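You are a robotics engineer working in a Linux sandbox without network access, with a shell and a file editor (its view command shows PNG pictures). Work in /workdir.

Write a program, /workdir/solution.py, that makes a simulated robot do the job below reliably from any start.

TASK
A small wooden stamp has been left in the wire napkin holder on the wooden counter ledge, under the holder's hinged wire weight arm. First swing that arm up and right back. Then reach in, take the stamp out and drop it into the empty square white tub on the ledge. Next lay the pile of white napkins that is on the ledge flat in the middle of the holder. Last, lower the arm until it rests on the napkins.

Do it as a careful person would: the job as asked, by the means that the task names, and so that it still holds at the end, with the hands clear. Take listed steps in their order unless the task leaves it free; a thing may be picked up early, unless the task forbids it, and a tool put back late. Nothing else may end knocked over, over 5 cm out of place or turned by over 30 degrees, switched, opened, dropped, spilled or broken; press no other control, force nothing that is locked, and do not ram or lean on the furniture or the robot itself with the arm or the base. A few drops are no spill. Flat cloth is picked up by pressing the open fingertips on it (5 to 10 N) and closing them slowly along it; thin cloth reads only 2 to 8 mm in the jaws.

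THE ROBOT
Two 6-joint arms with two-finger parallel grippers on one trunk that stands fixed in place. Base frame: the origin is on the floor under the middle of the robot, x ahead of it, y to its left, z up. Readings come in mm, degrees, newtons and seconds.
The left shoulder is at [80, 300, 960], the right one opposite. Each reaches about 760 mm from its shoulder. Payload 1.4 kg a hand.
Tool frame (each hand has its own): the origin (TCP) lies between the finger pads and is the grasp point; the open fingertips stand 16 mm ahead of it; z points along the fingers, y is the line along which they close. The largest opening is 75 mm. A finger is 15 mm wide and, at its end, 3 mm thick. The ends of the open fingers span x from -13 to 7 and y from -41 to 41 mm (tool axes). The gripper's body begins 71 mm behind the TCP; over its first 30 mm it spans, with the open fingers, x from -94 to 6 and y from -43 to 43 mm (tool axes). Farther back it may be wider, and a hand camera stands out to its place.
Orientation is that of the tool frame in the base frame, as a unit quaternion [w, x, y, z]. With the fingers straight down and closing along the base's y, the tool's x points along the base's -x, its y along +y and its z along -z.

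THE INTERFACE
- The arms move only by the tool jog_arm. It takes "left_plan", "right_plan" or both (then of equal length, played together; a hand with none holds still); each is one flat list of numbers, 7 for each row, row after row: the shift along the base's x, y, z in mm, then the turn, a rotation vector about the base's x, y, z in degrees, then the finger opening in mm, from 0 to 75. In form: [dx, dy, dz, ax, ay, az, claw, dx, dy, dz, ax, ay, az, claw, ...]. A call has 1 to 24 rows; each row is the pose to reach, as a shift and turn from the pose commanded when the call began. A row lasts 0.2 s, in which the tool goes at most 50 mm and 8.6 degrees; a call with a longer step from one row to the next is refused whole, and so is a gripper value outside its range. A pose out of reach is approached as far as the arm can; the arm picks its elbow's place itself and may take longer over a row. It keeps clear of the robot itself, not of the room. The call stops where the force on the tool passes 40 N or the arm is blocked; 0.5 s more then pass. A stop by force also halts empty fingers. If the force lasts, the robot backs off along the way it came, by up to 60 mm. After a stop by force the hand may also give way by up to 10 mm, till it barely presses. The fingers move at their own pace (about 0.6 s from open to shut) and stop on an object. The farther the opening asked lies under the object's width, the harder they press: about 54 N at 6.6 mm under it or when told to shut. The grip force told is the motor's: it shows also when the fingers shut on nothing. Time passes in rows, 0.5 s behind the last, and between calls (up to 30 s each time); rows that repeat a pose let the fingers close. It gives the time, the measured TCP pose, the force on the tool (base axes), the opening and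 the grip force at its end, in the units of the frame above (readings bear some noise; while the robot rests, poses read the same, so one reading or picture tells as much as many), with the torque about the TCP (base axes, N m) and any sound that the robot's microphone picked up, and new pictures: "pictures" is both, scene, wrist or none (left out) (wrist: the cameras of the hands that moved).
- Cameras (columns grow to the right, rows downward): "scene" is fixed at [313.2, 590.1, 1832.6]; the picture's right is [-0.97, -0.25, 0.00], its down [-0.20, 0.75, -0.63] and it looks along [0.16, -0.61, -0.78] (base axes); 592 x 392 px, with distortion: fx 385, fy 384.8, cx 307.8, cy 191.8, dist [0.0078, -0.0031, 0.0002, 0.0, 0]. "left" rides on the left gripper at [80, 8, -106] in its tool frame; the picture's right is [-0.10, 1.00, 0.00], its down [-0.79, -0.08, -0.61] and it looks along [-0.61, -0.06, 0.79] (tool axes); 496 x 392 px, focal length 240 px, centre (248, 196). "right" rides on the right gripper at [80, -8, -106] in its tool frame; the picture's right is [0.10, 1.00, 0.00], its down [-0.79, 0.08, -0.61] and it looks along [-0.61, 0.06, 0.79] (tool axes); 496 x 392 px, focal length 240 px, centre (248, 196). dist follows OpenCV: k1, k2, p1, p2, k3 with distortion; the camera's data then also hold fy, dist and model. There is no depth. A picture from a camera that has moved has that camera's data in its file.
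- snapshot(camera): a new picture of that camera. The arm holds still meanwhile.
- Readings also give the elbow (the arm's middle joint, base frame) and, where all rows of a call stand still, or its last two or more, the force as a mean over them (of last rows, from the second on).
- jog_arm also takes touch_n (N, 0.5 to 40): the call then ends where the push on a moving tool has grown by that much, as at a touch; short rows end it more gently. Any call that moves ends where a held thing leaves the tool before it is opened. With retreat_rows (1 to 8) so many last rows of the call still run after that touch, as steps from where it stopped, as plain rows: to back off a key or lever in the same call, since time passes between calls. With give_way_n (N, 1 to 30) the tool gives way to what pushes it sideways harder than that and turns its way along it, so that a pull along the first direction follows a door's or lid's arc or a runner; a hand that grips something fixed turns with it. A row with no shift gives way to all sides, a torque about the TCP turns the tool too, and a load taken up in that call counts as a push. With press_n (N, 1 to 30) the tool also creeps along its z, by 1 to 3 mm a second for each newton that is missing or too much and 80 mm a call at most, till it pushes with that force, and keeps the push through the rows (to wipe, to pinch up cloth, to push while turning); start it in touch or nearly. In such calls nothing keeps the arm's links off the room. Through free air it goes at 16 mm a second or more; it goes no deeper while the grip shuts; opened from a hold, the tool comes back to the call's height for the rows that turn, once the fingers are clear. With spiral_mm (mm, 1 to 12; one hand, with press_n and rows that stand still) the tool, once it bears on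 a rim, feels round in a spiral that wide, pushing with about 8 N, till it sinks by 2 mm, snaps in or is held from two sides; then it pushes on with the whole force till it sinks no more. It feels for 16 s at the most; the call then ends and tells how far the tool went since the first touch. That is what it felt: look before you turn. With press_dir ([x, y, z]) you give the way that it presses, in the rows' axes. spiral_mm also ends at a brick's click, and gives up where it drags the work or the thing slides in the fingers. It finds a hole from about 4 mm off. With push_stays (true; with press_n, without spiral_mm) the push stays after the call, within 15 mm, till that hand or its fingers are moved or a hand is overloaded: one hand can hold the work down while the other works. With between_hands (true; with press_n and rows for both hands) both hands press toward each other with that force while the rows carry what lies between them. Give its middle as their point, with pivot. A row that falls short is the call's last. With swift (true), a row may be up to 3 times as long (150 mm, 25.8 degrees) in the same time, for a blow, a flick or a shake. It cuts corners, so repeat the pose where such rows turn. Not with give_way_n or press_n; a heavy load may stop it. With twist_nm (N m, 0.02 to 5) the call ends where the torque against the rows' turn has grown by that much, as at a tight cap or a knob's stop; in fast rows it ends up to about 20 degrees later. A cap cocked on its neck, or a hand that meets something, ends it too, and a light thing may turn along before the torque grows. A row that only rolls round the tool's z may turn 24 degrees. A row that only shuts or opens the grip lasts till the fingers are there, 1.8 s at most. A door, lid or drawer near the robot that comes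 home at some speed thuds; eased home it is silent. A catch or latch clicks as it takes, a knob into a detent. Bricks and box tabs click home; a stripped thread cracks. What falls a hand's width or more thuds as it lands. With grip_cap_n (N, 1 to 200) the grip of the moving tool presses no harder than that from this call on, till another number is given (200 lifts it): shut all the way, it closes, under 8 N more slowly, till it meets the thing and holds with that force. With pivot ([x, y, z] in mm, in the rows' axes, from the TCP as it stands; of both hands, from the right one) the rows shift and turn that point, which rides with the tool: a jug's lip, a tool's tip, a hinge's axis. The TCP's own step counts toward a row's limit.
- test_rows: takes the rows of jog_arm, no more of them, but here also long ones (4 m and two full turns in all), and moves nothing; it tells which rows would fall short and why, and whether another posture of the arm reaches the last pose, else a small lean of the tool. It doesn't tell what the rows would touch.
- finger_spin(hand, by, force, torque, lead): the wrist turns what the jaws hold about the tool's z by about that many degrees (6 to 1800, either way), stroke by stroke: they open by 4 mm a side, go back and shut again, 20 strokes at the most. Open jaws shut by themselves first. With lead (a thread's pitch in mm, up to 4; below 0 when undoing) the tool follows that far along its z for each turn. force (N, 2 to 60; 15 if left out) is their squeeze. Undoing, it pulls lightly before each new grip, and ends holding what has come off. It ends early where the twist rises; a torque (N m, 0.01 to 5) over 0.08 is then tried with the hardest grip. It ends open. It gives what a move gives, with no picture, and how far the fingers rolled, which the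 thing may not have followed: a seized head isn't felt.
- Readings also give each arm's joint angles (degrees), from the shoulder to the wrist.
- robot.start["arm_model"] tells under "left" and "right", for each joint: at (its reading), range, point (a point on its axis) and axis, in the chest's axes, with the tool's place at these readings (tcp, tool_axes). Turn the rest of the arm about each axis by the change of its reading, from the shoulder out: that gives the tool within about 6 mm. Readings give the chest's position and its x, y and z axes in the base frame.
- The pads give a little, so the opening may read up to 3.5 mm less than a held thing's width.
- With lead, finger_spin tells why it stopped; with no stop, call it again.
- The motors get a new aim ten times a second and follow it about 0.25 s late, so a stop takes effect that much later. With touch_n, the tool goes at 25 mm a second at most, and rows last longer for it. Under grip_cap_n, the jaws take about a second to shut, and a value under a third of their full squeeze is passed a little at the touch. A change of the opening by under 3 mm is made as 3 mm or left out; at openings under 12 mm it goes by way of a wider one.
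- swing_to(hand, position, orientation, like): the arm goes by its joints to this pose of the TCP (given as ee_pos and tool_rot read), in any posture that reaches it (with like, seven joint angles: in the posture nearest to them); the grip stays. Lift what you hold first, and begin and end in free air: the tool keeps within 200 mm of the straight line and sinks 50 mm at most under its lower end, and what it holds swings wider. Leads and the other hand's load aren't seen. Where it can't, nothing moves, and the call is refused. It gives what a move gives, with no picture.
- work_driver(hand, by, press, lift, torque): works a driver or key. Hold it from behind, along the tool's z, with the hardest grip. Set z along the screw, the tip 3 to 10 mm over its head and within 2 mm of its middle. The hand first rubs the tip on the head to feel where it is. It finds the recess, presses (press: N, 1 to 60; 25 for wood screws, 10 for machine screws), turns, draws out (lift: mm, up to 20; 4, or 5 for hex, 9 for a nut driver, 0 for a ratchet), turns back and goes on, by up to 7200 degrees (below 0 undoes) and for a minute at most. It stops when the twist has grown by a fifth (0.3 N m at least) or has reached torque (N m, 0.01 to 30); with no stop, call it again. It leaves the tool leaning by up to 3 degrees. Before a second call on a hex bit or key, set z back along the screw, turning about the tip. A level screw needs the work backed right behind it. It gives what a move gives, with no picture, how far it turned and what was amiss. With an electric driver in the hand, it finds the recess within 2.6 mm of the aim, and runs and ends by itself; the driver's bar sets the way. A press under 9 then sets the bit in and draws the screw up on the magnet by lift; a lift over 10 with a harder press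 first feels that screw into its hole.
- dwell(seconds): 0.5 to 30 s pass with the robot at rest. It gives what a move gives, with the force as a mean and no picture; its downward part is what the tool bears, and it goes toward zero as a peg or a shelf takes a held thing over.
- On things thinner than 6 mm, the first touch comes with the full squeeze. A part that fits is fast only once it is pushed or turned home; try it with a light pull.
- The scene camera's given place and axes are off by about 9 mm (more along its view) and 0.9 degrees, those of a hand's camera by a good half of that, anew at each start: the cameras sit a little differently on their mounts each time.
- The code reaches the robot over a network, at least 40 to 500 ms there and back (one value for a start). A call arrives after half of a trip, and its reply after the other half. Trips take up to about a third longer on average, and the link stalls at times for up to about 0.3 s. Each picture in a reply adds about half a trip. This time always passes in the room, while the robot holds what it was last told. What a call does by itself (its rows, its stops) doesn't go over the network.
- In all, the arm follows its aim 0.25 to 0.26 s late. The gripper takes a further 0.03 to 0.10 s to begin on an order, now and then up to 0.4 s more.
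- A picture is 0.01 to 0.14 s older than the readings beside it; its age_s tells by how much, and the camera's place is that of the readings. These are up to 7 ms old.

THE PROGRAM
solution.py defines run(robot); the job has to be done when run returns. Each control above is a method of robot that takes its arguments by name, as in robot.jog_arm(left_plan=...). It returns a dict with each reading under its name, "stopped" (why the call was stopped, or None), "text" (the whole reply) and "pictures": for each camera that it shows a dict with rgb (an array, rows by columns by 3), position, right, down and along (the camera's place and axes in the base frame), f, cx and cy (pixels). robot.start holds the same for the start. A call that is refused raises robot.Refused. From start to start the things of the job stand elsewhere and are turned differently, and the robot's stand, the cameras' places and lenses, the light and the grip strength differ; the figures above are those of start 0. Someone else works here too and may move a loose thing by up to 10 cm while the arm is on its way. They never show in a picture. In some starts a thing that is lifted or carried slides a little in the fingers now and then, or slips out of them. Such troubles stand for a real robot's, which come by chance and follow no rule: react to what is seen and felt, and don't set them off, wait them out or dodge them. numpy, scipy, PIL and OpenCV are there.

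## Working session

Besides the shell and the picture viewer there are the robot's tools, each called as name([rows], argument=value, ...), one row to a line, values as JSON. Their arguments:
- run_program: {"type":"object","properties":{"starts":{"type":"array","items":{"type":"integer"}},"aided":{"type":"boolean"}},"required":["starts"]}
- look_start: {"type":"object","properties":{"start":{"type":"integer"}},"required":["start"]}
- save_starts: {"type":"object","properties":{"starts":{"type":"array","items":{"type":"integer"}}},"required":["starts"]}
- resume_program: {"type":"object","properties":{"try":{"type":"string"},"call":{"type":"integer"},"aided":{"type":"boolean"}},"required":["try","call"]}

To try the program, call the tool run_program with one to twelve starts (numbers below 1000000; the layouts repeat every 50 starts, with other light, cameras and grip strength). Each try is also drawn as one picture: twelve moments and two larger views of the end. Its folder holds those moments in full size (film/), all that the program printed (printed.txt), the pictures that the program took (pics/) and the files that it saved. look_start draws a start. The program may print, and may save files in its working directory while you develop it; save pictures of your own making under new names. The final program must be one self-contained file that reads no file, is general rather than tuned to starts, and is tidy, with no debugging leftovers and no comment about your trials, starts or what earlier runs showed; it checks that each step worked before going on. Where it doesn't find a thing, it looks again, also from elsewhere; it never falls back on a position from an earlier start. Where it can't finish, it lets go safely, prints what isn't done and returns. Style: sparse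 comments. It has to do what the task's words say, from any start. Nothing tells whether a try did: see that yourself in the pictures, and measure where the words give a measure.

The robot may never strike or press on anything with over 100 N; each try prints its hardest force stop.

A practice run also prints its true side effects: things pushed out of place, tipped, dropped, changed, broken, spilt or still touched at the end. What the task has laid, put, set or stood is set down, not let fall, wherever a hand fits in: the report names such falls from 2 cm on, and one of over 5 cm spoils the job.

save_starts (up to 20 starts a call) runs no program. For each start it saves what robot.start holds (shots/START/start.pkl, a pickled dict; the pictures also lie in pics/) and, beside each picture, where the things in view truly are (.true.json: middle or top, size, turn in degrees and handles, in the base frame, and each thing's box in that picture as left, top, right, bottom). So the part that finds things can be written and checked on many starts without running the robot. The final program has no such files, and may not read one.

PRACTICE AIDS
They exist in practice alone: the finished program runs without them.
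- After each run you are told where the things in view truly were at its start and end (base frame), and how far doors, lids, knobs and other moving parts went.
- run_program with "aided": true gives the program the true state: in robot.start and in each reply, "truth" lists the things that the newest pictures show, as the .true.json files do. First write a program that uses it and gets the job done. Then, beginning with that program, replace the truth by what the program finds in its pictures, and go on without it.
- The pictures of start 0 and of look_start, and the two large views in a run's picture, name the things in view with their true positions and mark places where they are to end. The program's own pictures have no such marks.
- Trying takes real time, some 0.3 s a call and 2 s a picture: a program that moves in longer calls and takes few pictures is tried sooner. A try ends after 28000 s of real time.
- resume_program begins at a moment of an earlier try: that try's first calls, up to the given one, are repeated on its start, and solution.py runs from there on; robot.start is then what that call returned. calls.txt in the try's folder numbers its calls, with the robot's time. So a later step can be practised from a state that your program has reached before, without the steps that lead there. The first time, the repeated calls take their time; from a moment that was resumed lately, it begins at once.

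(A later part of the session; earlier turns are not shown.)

run_program(starts=[1,2,3,4,5,7,8,9,10,12,21,40], aided=true)

```text
start 1: the program ran to its end; ended at 52 s after 37 calls; force stops 0; side effects: none; picture: runs/010_start1/film.png
truly, at the start (base frame, mm): napkin weight arm middle [598.0, 106.0, 1030.0], turned to 32.1 degrees (shut 0.0, open 130.0); loyalty stamp middle [590.0, 95.0, 994.0], turned 6.0 degrees; plastic tub middle [619.0, -88.0, 996.0], turned -57.0 degrees; napkin pile middle [524.0, 392.0, 954.0], turned 84.0 degrees; wire napkin holder middle [592.0, 106.0, 991.0], turned 6.0 degrees; vinegar bottle middle [706.0, 285.0, 979.0], turned -49.0 degrees; oil bottle middle [732.0, 375.0, 943.0], turned 6.0 degrees; tip tin middle [687.0, 522.0, 913.0], turned -44.0 degrees
truly, at the end (base frame, mm): napkin weight arm middle [598.0, 106.0, 1030.0], turned to 32.1 degrees (shut 0.0, open 130.0); loyalty stamp middle [590.0, 95.0, 994.0], turned 6.0 degrees; plastic tub middle [599.0, -93.0, 996.0], turned -44.0 degrees; napkin pile middle [573.0, 337.0, 954.0], turned 84.0 degrees; wire napkin holder middle [592.0, 106.0, 991.0], turned 6.0 degrees; tip tin middle [687.0, 522.0, 913.0], turned -44.0 degrees; vinegar bottle middle [706.0, 285.0, 979.0], turned -49.0 degrees; oil bottle middle [732.0, 375.0, 943.0], turned 6.0 degrees; salmon tin middle [789.0, 261.0, 948.0], turned -16.0 degrees; salmon tin middle [789.0, 262.0, 987.0], turned -26.0 degrees; salmon tin middle [789.0, 261.0, 909.0], turned -19.0 degrees; salmon tin middle [789.0, 261.0, 1026.0], turned -51.0 degrees; sauce bottle middle [816.0, 360.0, 968.0], turned -44.0 degrees; salad wrap middle [922.0, 12.0, 915.0], turned -74.0 degrees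; salmon tin middle [790.0, 262.0, 870.0], turned -60.0 degrees; salmon tin middle [790.0, 262.0, 1065.0], turned -84.0 degrees
truly, parts that move: napkin weight arm turns from 0 (shut) to 130 (open) degrees: 32.1 at the start, 32.1 to 32.1 on the way, 32.1 at the end

start 2: the program ran to its end; ended at 39 s after 37 calls; force stops 0; side effects: none; picture: runs/010_start2/film.png
truly, at the start (base frame, mm): napkin weight arm middle [559.0, -1.0, 1032.0], turned to 32.1 degrees (shut 0.0, open 130.0); loyalty stamp middle [550.0, -11.0, 996.0], turned 0.0 degrees; plastic tub middle [555.0, -256.0, 998.0], turned 127.0 degrees; napkin pile middle [542.0, 295.0, 956.0], turned 66.0 degrees; wire napkin holder middle [552.0, -1.0, 994.0], turned 0.0 degrees; tip tin middle [688.0, 404.0, 916.0], turned -50.0 degrees; vinegar bottle middle [684.0, 166.0, 981.0], turned -55.0 degrees; oil bottle middle [719.0, 253.0, 946.0], turned 0.0 degrees
truly, at the end (base frame, mm): napkin weight arm middle [559.0, -1.0, 1032.0], turned to 32.1 degrees (shut 0.0, open 130.0); loyalty stamp middle [550.0, -11.0, 996.0], turned 0.0 degrees; plastic tub middle [542.0, -260.0, 998.0], turned 134.0 degrees; napkin pile middle [542.0, 295.0, 956.0], turned 66.0 degrees; wire napkin holder middle [552.0, -1.0, 994.0], turned 0.0 degrees; tip tin middle [688.0, 404.0, 916.0], turned -50.0 degrees; vinegar bottle middle [684.0, 166.0, 981.0], turned -55.0 degrees; oil bottle middle [719.0, 253.0, 946.0], turned 0.0 degrees; salmon tin middle [764.0, 135.0, 951.0], turned -22.0 degrees; salmon tin middle [764.0, 135.0, 912.0], turned -24.0 degrees; salmon tin middle [764.0, 135.0, 990.0], turned -31.0 degrees; sauce bottle middle [800.0, 230.0, 971.0],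 turned -50.0 degrees; salmon tin middle [764.0, 135.0, 1029.0], turned -57.0 degrees; salmon tin middle [765.0, 135.0, 873.0], turned -66.0 degrees; salmon tin middle [765.0, 135.0, 1068.0], turned -89.0 degrees; salad wrap middle [864.0, -247.0, 861.0], turned -77.0 degrees
truly, parts that move: napkin weight arm turns from 0 (shut) to 130 (open) degrees: 32.1 at the start, 32.1 to 32.1 on the way, 32.1 at the end

start 3: the program ran to its end; ended at 42 s after 37 calls; force stops 0; side effects: none; picture: runs/010_start3/film.png
truly, at the start (base frame, mm): napkin weight arm middle [563.0, -4.0, 1044.0], turned to 32.1 degrees (shut 0.0, open 130.0); loyalty stamp middle [555.0, -14.0, 1008.0], turned 3.0 degrees; plastic tub middle [594.0, -188.0, 1010.0], turned 0.0 degrees; napkin pile middle [526.0, 207.0, 968.0], turned 136.0 degrees; wire napkin holder middle [557.0, -4.0, 1006.0], turned 3.0 degrees; tip tin middle [674.0, 407.0, 928.0], turned -47.0 degrees; vinegar bottle middle [681.0, 169.0, 993.0], turned -52.0 degrees; oil bottle middle [712.0, 258.0, 958.0], turned 3.0 degrees
truly, at the end (base frame, mm): napkin weight arm middle [563.0, -4.0, 1044.0], turned to 32.1 degrees (shut 0.0, open 130.0); loyalty stamp middle [555.0, -14.0, 1008.0], turned 3.0 degrees; plastic tub middle [594.0, -188.0, 1010.0], turned 0.0 degrees; napkin pile middle [526.0, 207.0, 968.0], turned 136.0 degrees; wire napkin holder middle [557.0, -4.0, 1006.0], turned 3.0 degrees; vinegar bottle middle [681.0, 169.0, 993.0], turned -52.0 degrees; oil bottle middle [712.0, 258.0, 958.0], turned 3.0 degrees; tip tin middle [674.0, 407.0, 928.0], turned -47.0 degrees; salmon tin middle [762.0, 141.0, 963.0], turned -19.0 degrees; salmon tin middle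 [762.0, 141.0, 924.0], turned -22.0 degrees; salmon tin middle [763.0, 141.0, 1002.0], turned -29.0 degrees; salmon tin middle [762.0, 141.0, 1041.0], turned -54.0 degrees; salmon tin middle [763.0, 141.0, 885.0], turned -63.0 degrees; salmon tin middle [763.0, 141.0, 1080.0], turned -87.0 degrees; sauce bottle middle [794.0, 238.0, 983.0], turned -47.0 degrees; salad wrap middle [882.0, -115.0, 929.0], turned -77.0 degrees
truly, parts that move: napkin weight arm turns from 0 (shut) to 130 (open) degrees: 32.1 at the start, 32.1 to 32.1 on the way, 32.1 at the end

start 4: the program ran to its end; ended at 37 s after 37 calls; force stops 0; side effects: board tub is still touched; picture: runs/010_start4/film.png
truly, at the start (base frame, mm): napkin weight arm middle [600.0, -9.0, 1045.0], turned to 32.1 degrees (shut 0.0, open 130.0); loyalty stamp middle [591.0, -18.0, 1010.0], turned -6.0 degrees; plastic tub middle [544.0, -250.0, 1012.0], turned -122.0 degrees; napkin pile middle [608.0, 310.0, 970.0], turned 135.0 degrees; wire napkin holder middle [594.0, -8.0, 1007.0], turned -6.0 degrees; tip tin middle [770.0, 381.0, 929.0], turned -56.0 degrees; vinegar bottle middle [742.0, 145.0, 995.0], turned -61.0 degrees; oil bottle middle [785.0, 228.0, 959.0], turned -6.0 degrees
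truly, at the end (base frame, mm): napkin weight arm middle [600.0, -9.0, 1045.0], turned to 32.1 degrees (shut 0.0, open 130.0); loyalty stamp middle [591.0, -18.0, 1010.0], turned -6.0 degrees; plastic tub middle [523.0, -247.0, 1012.0], turned -115.0 degrees; napkin pile middle [608.0, 310.0, 970.0], turned 135.0 degrees; wire napkin holder middle [594.0, -8.0, 1007.0], turned -6.0 degrees; tip tin middle [770.0, 381.0, 929.0], turned -56.0 degrees; vinegar bottle middle [742.0, 145.0, 995.0], turned -61.0 degrees; oil bottle middle [785.0, 228.0, 959.0], turned -6.0 degrees; salmon tin middle [818.0, 105.0, 964.0], turned -28.0 degrees; sauce bottle middle [864.0, 196.0, 984.0], turned -56.0 degrees; salmon tin middle [819.0, 105.0, 1003.0], turned -37.0 degrees; salmon tin middle [818.0, 105.0, 925.0], turned -30.0 degrees; salmon tin middle [818.0, 105.0, 1042.0], turned -62.0 degrees; salmon tin middle [819.0, 105.0, 886.0], turned -72.0 degrees; salmon tin middle [820.0, 105.0, 1081.0], turned -95.0 degrees; salmon tin middle [819.0, 105.0, 1120.0], turned -13.0 degrees
truly, parts that move: napkin weight arm turns from 0 (shut) to 130 (open) degrees: 32.1 at the start, 32.1 to 32.1 on the way, 32.1 at the end

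start 5: the program ran to its end; ended at 36 s after 37 calls; force stops 0; side effects: none; picture: runs/010_start5/film.png
truly, at the start (base frame, mm): napkin weight arm middle [536.0, 44.0, 1048.0], turned to 32.1 degrees (shut 0.0, open 130.0); loyalty stamp middle [529.0, 33.0, 1012.0], turned 6.0 degrees; plastic tub middle [571.0, -239.0, 1014.0], turned 26.0 degrees; napkin pile middle [491.0, 290.0, 972.0], turned -122.0 degrees; wire napkin holder middle [530.0, 43.0, 1009.0], turned 6.0 degrees; vinegar bottle middle [643.0, 224.0, 997.0], turned -49.0 degrees; tip tin middle [621.0, 461.0, 931.0], turned -44.0 degrees; oil bottle middle [668.0, 314.0, 961.0], turned 6.0 degrees; salmon tin middle [727.0, 201.0, 888.0], turned -60.0 degrees; salmon tin middle [726.0, 201.0, 927.0], turned -18.0 degrees; salmon tin middle [726.0, 201.0, 966.0], turned -16.0 degrees; salmon tin middle [726.0, 201.0, 1005.0], turned -25.0 degrees
truly, at the end (base frame, mm): napkin weight arm middle [536.0, 44.0, 1048.0], turned to 32.1 degrees (shut 0.0, open 130.0); loyalty stamp middle [529.0, 33.0, 1012.0], turned 6.0 degrees; plastic tub middle [571.0, -239.0, 1014.0], turned 26.0 degrees; napkin pile middle [501.0, 356.0, 972.0], turned -122.0 degrees; wire napkin holder middle [530.0, 43.0, 1009.0], turned 6.0 degrees; vinegar bottle middle [643.0, 224.0, 997.0], turned -49.0 degrees; oil bottle middle [668.0, 314.0, 961.0], turned 6.0 degrees; tip tin middle [621.0, 461.0, 931.0], turned -44.0 degrees; salmon tin middle [726.0, 201.0, 966.0], turned -16.0 degrees; salmon tin middle [726.0, 201.0, 927.0], turned -18.0 degrees; salmon tin middle [726.0, 201.0, 1005.0], turned -25.0 degrees; salmon tin middle [727.0, 201.0, 888.0], turned -60.0 degrees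; salmon tin middle [726.0, 201.0, 1044.0], turned -50.0 degrees; sauce bottle middle [752.0, 300.0, 986.0], turned -44.0 degrees; salmon tin middle [727.0, 201.0, 1083.0], turned -83.0 degrees; salmon tin middle [726.0, 201.0, 1122.0], turned -1.0 degrees
truly, parts that move: napkin weight arm turns from 0 (shut) to 130 (open) degrees: 32.1 at the start, 32.1 to 32.1 on the way, 32.1 at the end

start 7: the program ran to its end; ended at 42 s after 37 calls; force stops 0; side effects: none; picture: runs/010_start7/film.png
truly, at the start (base frame, mm): napkin weight arm middle [596.0, -22.0, 1034.0], turned to 32.1 degrees (shut 0.0, open 130.0); loyalty stamp middle [587.0, -32.0, 999.0], turned -5.0 degrees; plastic tub middle [557.0, -282.0, 1001.0], turned 95.0 degrees; napkin pile middle [619.0, 269.0, 959.0], turned -163.0 degrees; wire napkin holder middle [590.0, -22.0, 996.0], turned -5.0 degrees; tip tin middle [765.0, 368.0, 918.0], turned -55.0 degrees; vinegar bottle middle [738.0, 132.0, 984.0], turned -60.0 degrees; oil bottle middle [781.0, 215.0, 948.0], turned -5.0 degrees
truly, at the end (base frame, mm): napkin weight arm middle [596.0, -22.0, 1034.0], turned to 32.1 degrees (shut 0.0, open 130.0); loyalty stamp middle [587.0, -32.0, 999.0], turned -5.0 degrees; plastic tub middle [557.0, -282.0, 1001.0], turned 95.0 degrees; napkin pile middle [619.0, 269.0, 959.0], turned -163.0 degrees; wire napkin holder middle [590.0, -22.0, 996.0], turned -5.0 degrees; tip tin middle [765.0, 368.0, 918.0], turned -55.0 degrees; vinegar bottle middle [738.0, 132.0, 984.0], turned -60.0 degrees; oil bottle middle [781.0, 215.0, 948.0], turned -5.0 degrees; salmon tin middle [813.0, 93.0, 953.0], turned -28.0 degrees; salmon tin middle [814.0, 93.0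, 914.0], turned -30.0 degrees; salmon tin middle [814.0, 93.0, 992.0], turned -37.0 degrees; sauce bottle middle [859.0, 184.0, 973.0], turned -55.0 degrees; salmon tin middle [815.0, 92.0, 875.0], turned -72.0 degrees; salmon tin middle [814.0, 93.0, 1031.0], turned -62.0 degrees; salmon tin middle [815.0, 92.0, 1070.0], turned -95.0 degrees; salmon tin middle [814.0, 92.0, 1109.0], turned -13.0 degrees
truly, parts that move: napkin weight arm turns from 0 (shut) to 130 (open) degrees: 32.1 at the start, 32.1 to 32.1 on the way, 32.1 at the end

start 8: the program ran to its end; ended at 40 s after 37 calls; force stops 0; side effects: none; picture: runs/010_start8/film.png
truly, at the start (base frame, mm): napkin weight arm middle [594.0, 69.0, 1039.0], turned to 32.1 degrees (shut 0.0, open 130.0); loyalty stamp middle [587.0, 58.0, 1004.0], turned 6.0 degrees; plastic tub middle [642.0, -153.0, 1006.0], turned -3.0 degrees; napkin pile middle [543.0, 435.0, 964.0], turned -99.0 degrees; wire napkin holder middle [588.0, 69.0, 1001.0], turned 6.0 degrees; vinegar bottle middle [702.0, 249.0, 989.0], turned -49.0 degrees; tip tin middle [681.0, 486.0, 923.0], turned -44.0 degrees; oil bottle middle [727.0, 339.0, 953.0], turned 6.0 degrees
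truly, at the end (base frame, mm): napkin weight arm middle [594.0, 69.0, 1039.0], turned to 32.1 degrees (shut 0.0, open 130.0); loyalty stamp middle [587.0, 58.0, 1004.0], turned 6.0 degrees; plastic tub middle [642.0, -153.0, 1006.0], turned -3.0 degrees; napkin pile middle [543.0, 435.0, 964.0], turned -99.0 degrees; wire napkin holder middle [588.0, 69.0, 1001.0], turned 6.0 degrees; tip tin middle [681.0, 486.0, 923.0], turned -44.0 degrees; oil bottle middle [727.0, 339.0, 953.0], turned 6.0 degrees; vinegar bottle middle [702.0, 249.0, 989.0], turned -49.0 degrees; wrapped slice middle [707.0, 662.0, 1112.0], turned 6.0 degrees; salad wrap middle [920.0, -22.0, 925.0], turned -74.0 degrees; wrapped banana bread middle [513.0, 845.0, 1008.0], turned 6.0 degrees; sauce bottle middle [810.0, 324.0, 978.0], turned -44.0 degrees; salad wrap middle [924.0, -143.0, 869.0], turned -71.0 degrees; wrapped slice middle [703.0, 701.0, 1112.0], turned 5.0 degrees; napkin dispenser middle [801.0, -60.0, 1467.0], turned -16.0 degrees; snack dish middle [700.0, 720.0, 1106.0], turned 96.0 degrees
truly, parts that move: napkin weight arm turns from 0 (shut) to 130 (open) degrees: 32.1 at the start, 32.1 to 32.1 on the way, 32.1 at the end

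start 9: the program ran to its end; ended at 39 s after 37 calls; force stops 0; side effects: none; picture: runs/010_start9/film.png
truly, at the start (base frame, mm): napkin weight arm middle [592.0, 21.0, 1035.0], turned to 32.1 degrees (shut 0.0, open 130.0); loyalty stamp middle [584.0, 10.0, 999.0], turned 3.0 degrees; plastic tub middle [621.0, -258.0, 1001.0], turned 14.0 degrees; napkin pile middle [545.0, 284.0, 959.0], turned 15.0 degrees; wire napkin holder middle [586.0, 20.0, 996.0], turned 3.0 degrees; tip tin middle [704.0, 431.0, 918.0], turned -47.0 degrees; vinegar bottle middle [710.0, 193.0, 984.0], turned -52.0 degrees; oil bottle middle [741.0, 282.0, 948.0], turned 3.0 degrees
truly, at the end (base frame, mm): napkin weight arm middle [592.0, 21.0, 1035.0], turned to 32.1 degrees (shut 0.0, open 130.0); loyalty stamp middle [584.0, 10.0, 999.0], turned 3.0 degrees; plastic tub middle [621.0, -258.0, 1001.0], turned 14.0 degrees; napkin pile middle [545.0, 284.0, 959.0], turned 15.0 degrees; wire napkin holder middle [586.0, 20.0, 996.0], turned 3.0 degrees; vinegar bottle middle [710.0, 193.0, 984.0], turned -52.0 degrees; tip tin middle [704.0, 431.0, 918.0], turned -47.0 degrees; oil bottle middle [741.0, 282.0, 948.0], turned 3.0 degrees; salmon tin middle [791.0, 165.0, 953.0], turned -19.0 degrees; salmon tin middle [791.0, 165.0, 914.0], turned -22.0 degrees; salmon tin middle [792.0, 165.0, 992.0], turned -29.0 degrees; salmon tin middle [791.0, 165.0, 1031.0], turned -54.0 degrees; salmon tin middle [792.0, 165.0, 875.0], turned -63.0 degrees; sauce bottle middle [824.0, 262.0, 973.0], turned -47.0 degrees; salmon tin middle [793.0, 165.0, 1070.0], turned -87.0 degrees; salad wrap middle [908.0, -212.0, 864.0], turned -75.0 degrees
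truly, parts that move: napkin weight arm turns from 0 (shut) to 130 (open) degrees: 32.1 at the start, 32.1 to 32.1 on the way, 32.1 at the end

start 10: the program ran to its end; ended at 49 s after 37 calls; force stops 0; side effects: none; picture: runs/010_start10/film.png
truly, at the start (base frame, mm): napkin weight arm middle [591.0, -62.0, 1032.0], turned to 32.1 degrees (shut 0.0, open 130.0); loyalty stamp middle [582.0, -71.0, 996.0], turned -4.0 degrees; plastic tub middle [572.0, -309.0, 998.0], turned 90.0 degrees; napkin pile middle [603.0, 295.0, 956.0], turned -78.0 degrees; wire napkin holder middle [585.0, -61.0, 994.0], turned -4.0 degrees; tip tin middle [750.0, 333.0, 916.0], turned -54.0 degrees; vinegar bottle middle [729.0, 96.0, 981.0], turned -59.0 degrees; oil bottle middle [770.0, 181.0, 946.0], turned -4.0 degrees
truly, at the end (base frame, mm): napkin weight arm middle [591.0, -62.0, 1032.0], turned to 32.1 degrees (shut 0.0, open 130.0); loyalty stamp middle [582.0, -71.0, 996.0], turned -4.0 degrees; plastic tub middle [570.0, -309.0, 998.0], turned 90.0 degrees; napkin pile middle [603.0, 295.0, 956.0], turned -78.0 degrees; wire napkin holder middle [585.0, -61.0, 994.0], turned -4.0 degrees; tip tin middle [750.0, 333.0, 916.0], turned -54.0 degrees; oil bottle middle [770.0, 181.0, 946.0], turned -4.0 degrees; vinegar bottle middle [729.0, 96.0, 981.0], turned -59.0 degrees; sauce bottle middle [849.0, 151.0, 971.0], turned -54.0 degrees; salmon tin middle [806.0, 59.0, 951.0], turned -26.0 degrees; salmon tin middle [806.0, 59.0, 912.0], turned -29.0 degrees; salmon tin middle [807.0, 59.0, 990.0], turned -35.0 degrees; salmon tin middle [807.0, 59.0, 873.0], turned -70.0 degrees; salad wrap middle [878.0, -329.0, 861.0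], turned -81.0 degrees; salmon tin middle [806.0, 59.0, 1029.0], turned -61.0 degrees; salad wrap middle [895.0, -209.0, 917.0], turned -84.0 degrees
truly, parts that move: napkin weight arm turns from 0 (shut) to 130 (open) degrees: 32.1 at the start, 32.1 to 32.1 on the way, 32.1 at the end

start 12: the program ran to its end; ended at 50 s after 37 calls; force stops 0; side effects: none; picture: runs/010_start12/film.png
truly, at the start (base frame, mm): napkin weight arm middle [522.0, 71.0, 1045.0], turned to 32.1 degrees (shut 0.0, open 130.0); loyalty stamp middle [514.0, 60.0, 1010.0], turned 4.0 degrees; plastic tub middle [528.0, -197.0, 1012.0], turned -137.0 degrees; napkin pile middle [460.0, 456.0, 970.0], turned 50.0 degrees; wire napkin holder middle [516.0, 71.0, 1007.0], turned 4.0 degrees; vinegar bottle middle [637.0, 246.0, 995.0], turned -51.0 degrees; oil bottle middle [666.0, 335.0, 959.0], turned 4.0 degrees; tip tin middle [627.0, 484.0, 929.0], turned -46.0 degrees; salmon tin middle [720.0, 219.0, 886.0], turned -62.0 degrees; salmon tin middle [718.0, 219.0, 925.0], turned -21.0 degrees; salmon tin middle [718.0, 219.0, 964.0], turned -18.0 degrees; salmon tin middle [719.0, 219.0, 1003.0], turned -28.0 degrees; salmon tin middle [718.0, 219.0, 1042.0], turned -53.0 degrees; sauce bottle middle [749.0, 316.0, 984.0], turned -46.0 degrees
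truly, at the end (base frame, mm): napkin weight arm middle [522.0, 71.0, 1045.0], turned to 32.1 degrees (shut 0.0, open 130.0); loyalty stamp middle [514.0, 60.0, 1010.0], turned 4.0 degrees; plastic tub middle [528.0, -197.0, 1012.0], turned -137.0 degrees; napkin pile middle [460.0, 456.0, 970.0], turned 50.0 degrees; wire napkin holder middle [516.0, 71.0, 1007.0], turned 4.0 degrees; tip tin middle [627.0, 484.0, 929.0], turned -46.0 degrees; oil bottle middle [666.0, 335.0, 959.0], turned 4.0 degrees; vinegar bottle middle [637.0, 246.0, 995.0], turned -51.0 degrees; wrapped slice middle [661.0, 658.0, 1118.0], turned 4.0 degrees; wrapped slice middle [658.0, 697.0, 1118.0], turned 3.0 degrees; snack dish middle [657.0, 716.0, 1112.0], turned 94.0 degrees; sauce bottle middle [749.0, 316.0, 984.0], turned -46.0 degrees; salad wrap middle [841.0, -156.0, 875.0], turned -74.0 degrees
truly, parts that move: napkin weight arm turns from 0 (shut) to 130 (open) degrees: 32.1 at the start, 32.1 to 32.1 on the way, 32.1 at the end

start 21: the program ran to its end; ended at 44 s after 37 calls; force stops 0; side effects: none; picture: runs/010_start21/film.png
truly, at the start (base frame, mm): napkin weight arm middle [538.0, -71.0, 1040.0], turned to 32.1 degrees (shut 0.0, open 130.0); loyalty stamp middle [529.0, -81.0, 1005.0], turned -5.0 degrees; plastic tub middle [487.0, -434.0, 1007.0], turned -123.0 degrees; napkin pile middle [566.0, 223.0, 965.0], turned -95.0 degrees; wire napkin holder middle [532.0, -71.0, 1002.0], turned -5.0 degrees; tip tin middle [702.0, 322.0, 924.0], turned -55.0 degrees; vinegar bottle middle [678.0, 85.0, 990.0], turned -60.0 degrees
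truly, at the end (base frame, mm): napkin weight arm middle [538.0, -71.0, 1040.0], turned to 32.1 degrees (shut 0.0, open 130.0); loyalty stamp middle [529.0, -81.0, 1005.0], turned -5.0 degrees; plastic tub middle [487.0, -434.0, 1007.0], turned -123.0 degrees; napkin pile middle [566.0, 223.0, 965.0], turned -95.0 degrees; wire napkin holder middle [532.0, -71.0, 1002.0], turned -5.0 degrees; tip tin middle [702.0, 322.0, 924.0], turned -55.0 degrees; vinegar bottle middle [678.0, 85.0, 990.0], turned -60.0 degrees; oil bottle middle [720.0, 168.0, 954.0], turned -5.0 degrees; salmon tin middle [754.0, 46.0, 959.0], turned -27.0 degrees; salmon tin middle [755.0, 46.0, 998.0], turned -36.0 degrees; salmon tin middle [754.0, 46.0, 920.0], turned -29.0 degrees; sauce bottle middle [799.0, 138.0, 979.0], turned -55.0 degrees; salmon tin middle [754.0, 46.0, 1037.0], turned -62.0 degrees; salmon tin middle [756.0, 46.0, 881.0], turned -71.0 degrees; salmon tin middle [756.0, 46.0, 1076.0], turned -94.0 degrees; salad roll middle [727.0, -639.0, 870.0], turned 86.0 degrees
truly, parts that move: napkin weight arm turns from 0 (shut) to 130 (open) degrees: 32.1 at the start, 32.1 to 32.1 on the way, 32.1 at the end

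start 40: the program ran to its end; ended at 38 s after 37 calls; force stops 0; side effects: none; picture: runs/010_start40/film.png
truly, at the start (base frame, mm): napkin weight arm middle [533.0, 93.0, 1031.0], turned to 32.1 degrees (shut 0.0, open 130.0); loyalty stamp middle [525.0, 82.0, 996.0], turned 5.0 degrees; plastic tub middle [556.0, -136.0, 998.0], turned 42.0 degrees; napkin pile middle [466.0, 416.0, 956.0], turned -158.0 degrees; wire napkin holder middle [526.0, 92.0, 993.0], turned 5.0 degrees; vinegar bottle middle [643.0, 271.0, 981.0], turned -50.0 degrees; oil bottle middle [669.0, 361.0, 945.0], turned 5.0 degrees; tip tin middle [625.0, 508.0, 915.0], turned -45.0 degrees; salmon tin middle [725.0, 247.0, 911.0], turned -19.0 degrees; salmon tin middle [726.0, 247.0, 872.0], turned -61.0 degrees; salmon tin middle [725.0, 247.0, 950.0], turned -17.0 degrees; salmon tin middle [725.0, 247.0, 989.0], turned -26.0 degrees; salmon tin middle [725.0, 247.0, 1028.0], turned -51.0 degrees
truly, at the end (base frame, mm): napkin weight arm middle [533.0, 93.0, 1031.0], turned to 32.1 degrees (shut 0.0, open 130.0); loyalty stamp middle [525.0, 82.0, 996.0], turned 5.0 degrees; plastic tub middle [556.0, -136.0, 998.0], turned 42.0 degrees; napkin pile middle [466.0, 416.0, 956.0], turned -158.0 degrees; wire napkin holder middle [526.0, 92.0, 993.0], turned 5.0 degrees; tip tin middle [625.0, 508.0, 915.0], turned -45.0 degrees; oil bottle middle [669.0, 361.0, 945.0], turned 5.0 degrees; vinegar bottle middle [643.0, 271.0, 981.0], turned -50.0 degrees; sauce bottle middle [752.0, 345.0, 970.0], turned -45.0 degrees; salmon tin middle [725.0, 247.0, 950.0], turned -17.0 degrees; salmon tin middle [725.0, 247.0, 911.0], turned -19.0 degrees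; salmon tin middle [725.0, 247.0, 989.0], turned -26.0 degrees; salmon tin middle [726.0, 247.0, 872.0], turned -61.0 degrees; salmon tin middle [725.0, 247.0, 1028.0], turned -51.0 degrees; salmon tin middle [726.0, 247.0, 1067.0], turned -84.0 degrees; salad wrap middle [857.0, -4.0, 917.0], turned -75.0 degrees
truly, parts that move: napkin weight arm turns from 0 (shut) to 130 (open) degrees: 32.1 at the start, 32.1 to 32.1 on the way, 32.1 at the end
```

```bash
cd /workdir && cut -c1-175 runs/010_start12/log.txt | sed 's/  */ /g'; for s in 1 5 40; do grep -h "array" -A1 runs/010_start$s/log.txt | cut -c1-300 | sed 's/  */ /g'; done
cat > dev/show.py <<'E'
import sys,pickle,cv2,numpy as np
# out scale cols run:index...
ims=[]
for a in sys.argv[4:]:
    r,i=a.split(':'); L=pickle.load(open(f'runs/{r}/log.pkl','rb'))[0]
    for j in (range(len(L)) if i=='' else map(int,i.split(','))):
        im=np.ascontiguousarray(L[j]['pic']['rgb'][::-1,::-1,::-1]); im=cv2.resize(im,None,fx=float(sys.argv[2]),fy=float(sys.argv[2]),interpolation=cv2.INTER_AREA)
        cv2.putText(im,f"{r[9:]} {j} {L[j]['tag']}",(4,14),0,0.5,(0,255,0),1); ims.append(im)
c=int(sys.argv[3])
while len(ims)%c: ims.append(ims[0]*0)
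cv2.imwrite(sys.argv[1],np.vstack([np.hstack(ims[i:i+c]) for i in range(0,len(ims),c)]))
E
python dev/show.py pics/a.png 0.85 4 010_start2:
```

```text
l [ 365.3 218.8 1097.9] fk [0.1 0. 0.3] dq [ 14. 1.7 -52.5 33.9 -4.2 -13.4] lead [ 234 523 -1170 455 -150 -361] left hand out of reach, approached as far as the
r [ 365.2 -218.4 1098.3] fk [ 0. -0. -0.1] dq [ 14.4 1.4 -52.4 33.7 -4.2 -13.1] lead [ 227 542 -1182 472 -156 -391] right hand out of reach, approached as far as
l [ 364. 188.8 1089.9] fk [ 0.2 -0. 0.4] dq [ 4.7 -9.7 15. -15.7 2.4 13. ] lead [ 249 391 -863 233 3 -327]
l [ 331.2 356.5 1108. ] fk [ 0.1 -0.1 -0.3] dq [-32.1 -7.9 2.5 5.4 -0.4 -1.4] lead [ 458 263 -760 244 34 -181]
r [ 376.4 -65.9 1091. ] fk [0. 0. 0.2] dq [ 22.2 7.4 -5.2 -12. 6.9 21.2] lead [ 97 624 -1285 398 -33 -472]
r [ 373.7 -235.7 1109.8] fk [-0.2 -0.1 -0. ] dq [-24.1 -15.6 13.7 1.7 2.8 5. ] lead [ 322 397 -911 313 75 -257]
l [ 389.2 467.7 1024.7] fk [-0.1 -0.1 -0.3] dq [-16.5 15.8 3.9 -17.4 -7.5 -15. ] lead [ 364 42 -481 140 -57 -218]
l s [ 393.6 469.7 1019.4] fk [-0.4 0. 0. ] dq [ 0.1 0.1 1.4 -2.4 0. 0. ] lead [ 350 -14 -325 120 -65 -228]
l s [ 394.4 470. 1008. ] fk [0.1 0.2 0. ] dq [ 0. -0.1 2.7 -2.5 0. 0. ] lead [ 353 -50 -313 139 -53 -227]
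l s [ 393.4 469.5 1014.5] fk [-0. 0.1 0.3] dq [ 0. 0.1 -1.6 1.7 0. 0. ] lead [ 353 -17 -430 212 -57 -225]
l s [ 392.9 469.7 1025.4] fk [0.3 0.1 0. ] dq [-0.1 0. -2.5 2.3 0. 0. ] lead [ 357 20 -457 216 -62 -221]
l s [ 387.4 471. 1023.7] fk [-0.2 0.3 0.3] dq [-0.6 -0.5 0.9 0.1 -0.3 -0.6] lead [ 340 -118 -330 194 -78 -242]
l s [ 376.9 470.7 1024.3] fk [0.2 0.2 0.4] dq [-0.9 -2. 2.1 0.1 -0.3 -0.7] lead [ 348 -115 -325 184 -77 -233]
l s [ 382.2 470.2 1025.2] fk [-0. 0.2 -0.1] dq [ 0.5 0.7 -1. -0.1 0. 0.2] lead [ 386 13 -453 210 -40 -184]
l s [ 393.1 468.9 1024.7] fk [-0.1 -0.1 -0. ] dq [ 0.9 2. -2.1 0. 0. 0.8] lead [ 367 19 -474 224 -7 -199]
l s [ 394. 478.6 1025. ] fk [-0.3 -0. -0.4] dq [-1.1 1.1 -1.4 0.2 0. -0.8] lead [ 331 2 -445 225 -70 -256]
l s [ 394. 488.8 1025.4] fk [0.2 0.2 0.1] dq [-1.4 1.3 -1.6 0.7 -0.5 -1.3] lead [ 324 -6 -429 223 -85 -247]
l s [ 396.1 481.5 1023.4] fk [ 0.2 -0. 0.3] dq [1. 0. 0.4 0. 0. 0.7] lead [ 359 -118 -330 176 -38 -205]
l s [ 395.2 470.4 1023.7] fk [ 0. -0.2 -0.1] dq [ 1.4 -1.3 1.4 -0.2 0.4 1.3] lead [ 371 -101 -342 143 2 -188]
l [ 344.1 466.4 1031.2] fk [-0.1 0.2 0.5] dq [ -6. -44.6 58. -45.7 -14.2 -83.2] lead [ 498 51 -488 478 201 -362]
(array([ -33.5, -34.9, 159.4, -6.4, 63.5, -103.4]), np.True_) every row is in reach
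l [335.5 465.8 963.4] fk [0.1 0.3 0.1] dq [ -2.7 2.5 19.9 -27.7 -3.6 0.7] lead [ 511 -296 -411 797 223 -354]
r [ 459.6 -217.9 1110.5] fk [-0.1 0.2 -0.3] dq [ 0.3 10.1 -7.8 -11.6 1.3 0.2] lead [ 266 492 -1016 256 103 -410]
r [ 510.4 -213.3 1102. ] fk [0.2 0.1 0.5] dq [ -0.9 11.3 -12.4 0.3 -0.4 -0.7] lead [ 213 664 -1381 528 48 -452]
r [ 466. -215.9 1107.1] fk [0.2 0.5 0.3] dq [ 9.7 -9.7 13.8 4.5 4.9 -80.8] lead [ 94 558 -1313 773 -172 -538]
(array([ -5.7, -16.5, 155.5, -24. , 90.3, -89.9]), np.True_) every row is in reach
l [408.5 397.6 947. ] fk [ 0.1 -0.4 0. ] dq [ -0.5 8.1 18. -31.7 -0.7 -0.2] lead [ 338 -260 -485 891 93 -441]
(array([ 27.4, -31.6, 157.4, -6.6, 120. , -74.4]), np.True_) every row is in reach
l [350.4 293.1 965.3] fk [ 0.3 -0. -0.4] dq [ 2.9 1.7 19.6 -26.1 3. -0.8] lead [ 183 280 -568 393 -59 -494]
(array([-18.1, -36.9, 164.2, -11.7, 78.2, -95.6]), np.True_) every row is in reach
l [344.1 422.5 949.4] fk [ 0.3 -0.2 0.2] dq [ -1.6 3.2 20.3 -29. -2. 0.2] lead [ 491 -197 -478 787 217 -349]
```

View /workdir/pics/a.png

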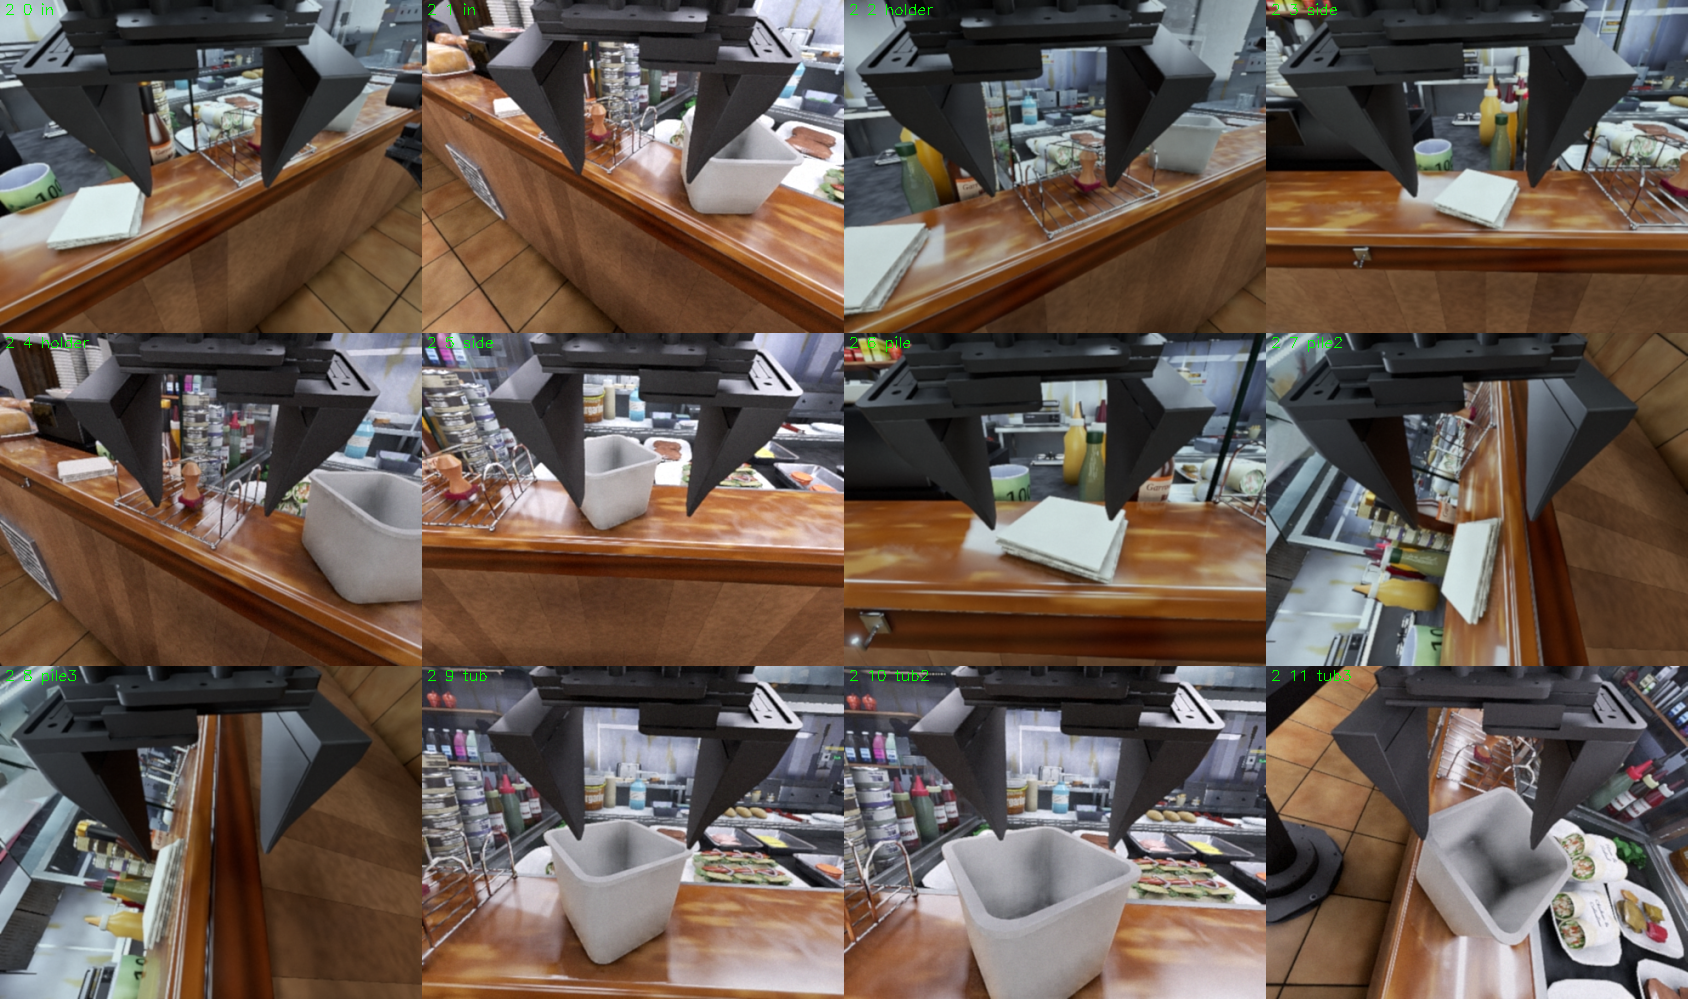

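```bash
cd /workdir && python - <<'E'
import pickle,glob,numpy as np
np.set_printoptions(suppress=True,precision=2,linewidth=200)
for f in sorted(glob.glob('runs/010_*/log.pkl')):
    L,M=pickle.load(open(f,'rb')); S=[m for m in M if m['tag']=='s']
    dq=np.array([m['q']-m['q0'] for m in S]); ld=np.array([m['lead'] for m in S])
    out=[];sd=[]
    for j in range(6):
        p=ld[dq[:,j]>0.25,j]; n=ld[dq[:,j]<-0.25,j]
        out.append((p.mean()-n.mean())/2 if len(p) and len(n) else np.nan); sd.append(np.r_[p-p.mean(),n-n.mean()].std() if len(p) and len(n) else np.nan)
    print(f[14:-8],np.array(out),np.array(sd))
E
```

```text
1 [0.17 0.73 0.52 0.41 0.33 0.09] [0.07 0.07 0.21 0.1  0.02 0.05]
10 [0.16 1.   0.7  0.65 0.34 0.26] [0.05 0.1  0.6  0.19 0.   0.06]
12 [0.17 0.59 0.6  0.44 0.41 0.24] [0.09 0.09 0.12 0.07 0.03 0.08]
2 [0.2  0.69 0.45 0.38 0.4  0.37] [0.01 0.08 0.26 0.17 0.02 0.01]
21 [0.23 0.8  0.51 0.43 0.24 0.34] [0.05 0.12 0.38 0.23 0.07 0.04]
3 [0.12 0.6  0.58 0.5  0.37 0.31] [0.05 0.08 0.2  0.11 0.01 0.08]
4 [0.19 1.22 0.92 0.73 0.39 0.25] [0.02 0.21 0.93 0.26 0.   0.03]
40 [0.25 0.56 0.51 0.35 0.24 0.3 ] [0.16 0.14 0.18 0.11 0.16 0.09]
5 [0.16 0.58 0.52 0.48 0.4  0.31] [0.03 0.05 0.24 0.13 0.   0.01]
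7 [0.19 1.08 0.73 0.67 0.36 0.29] [0.09 0.18 0.88 0.3  0.   0.08]
8 [0.19 0.79 0.55 0.43 0.4  0.31] [0.06 0.12 0.28 0.19 0.05 0.05]
9 [0.17 0.67 0.53 0.44 0.32 0.28] [0.04 0.03 0.21 0.06 0.   0.05]
```

```bash
cd /workdir && python dev/show.py pics/a.png 0.66 5 010_start{1,3,4,5,7}:6 010_start{8,9,10,12,21}:3 010_start{1,3,4,5,7}:9 010_start{8,9,10,12,40}:7
```

```text
(no output)
```

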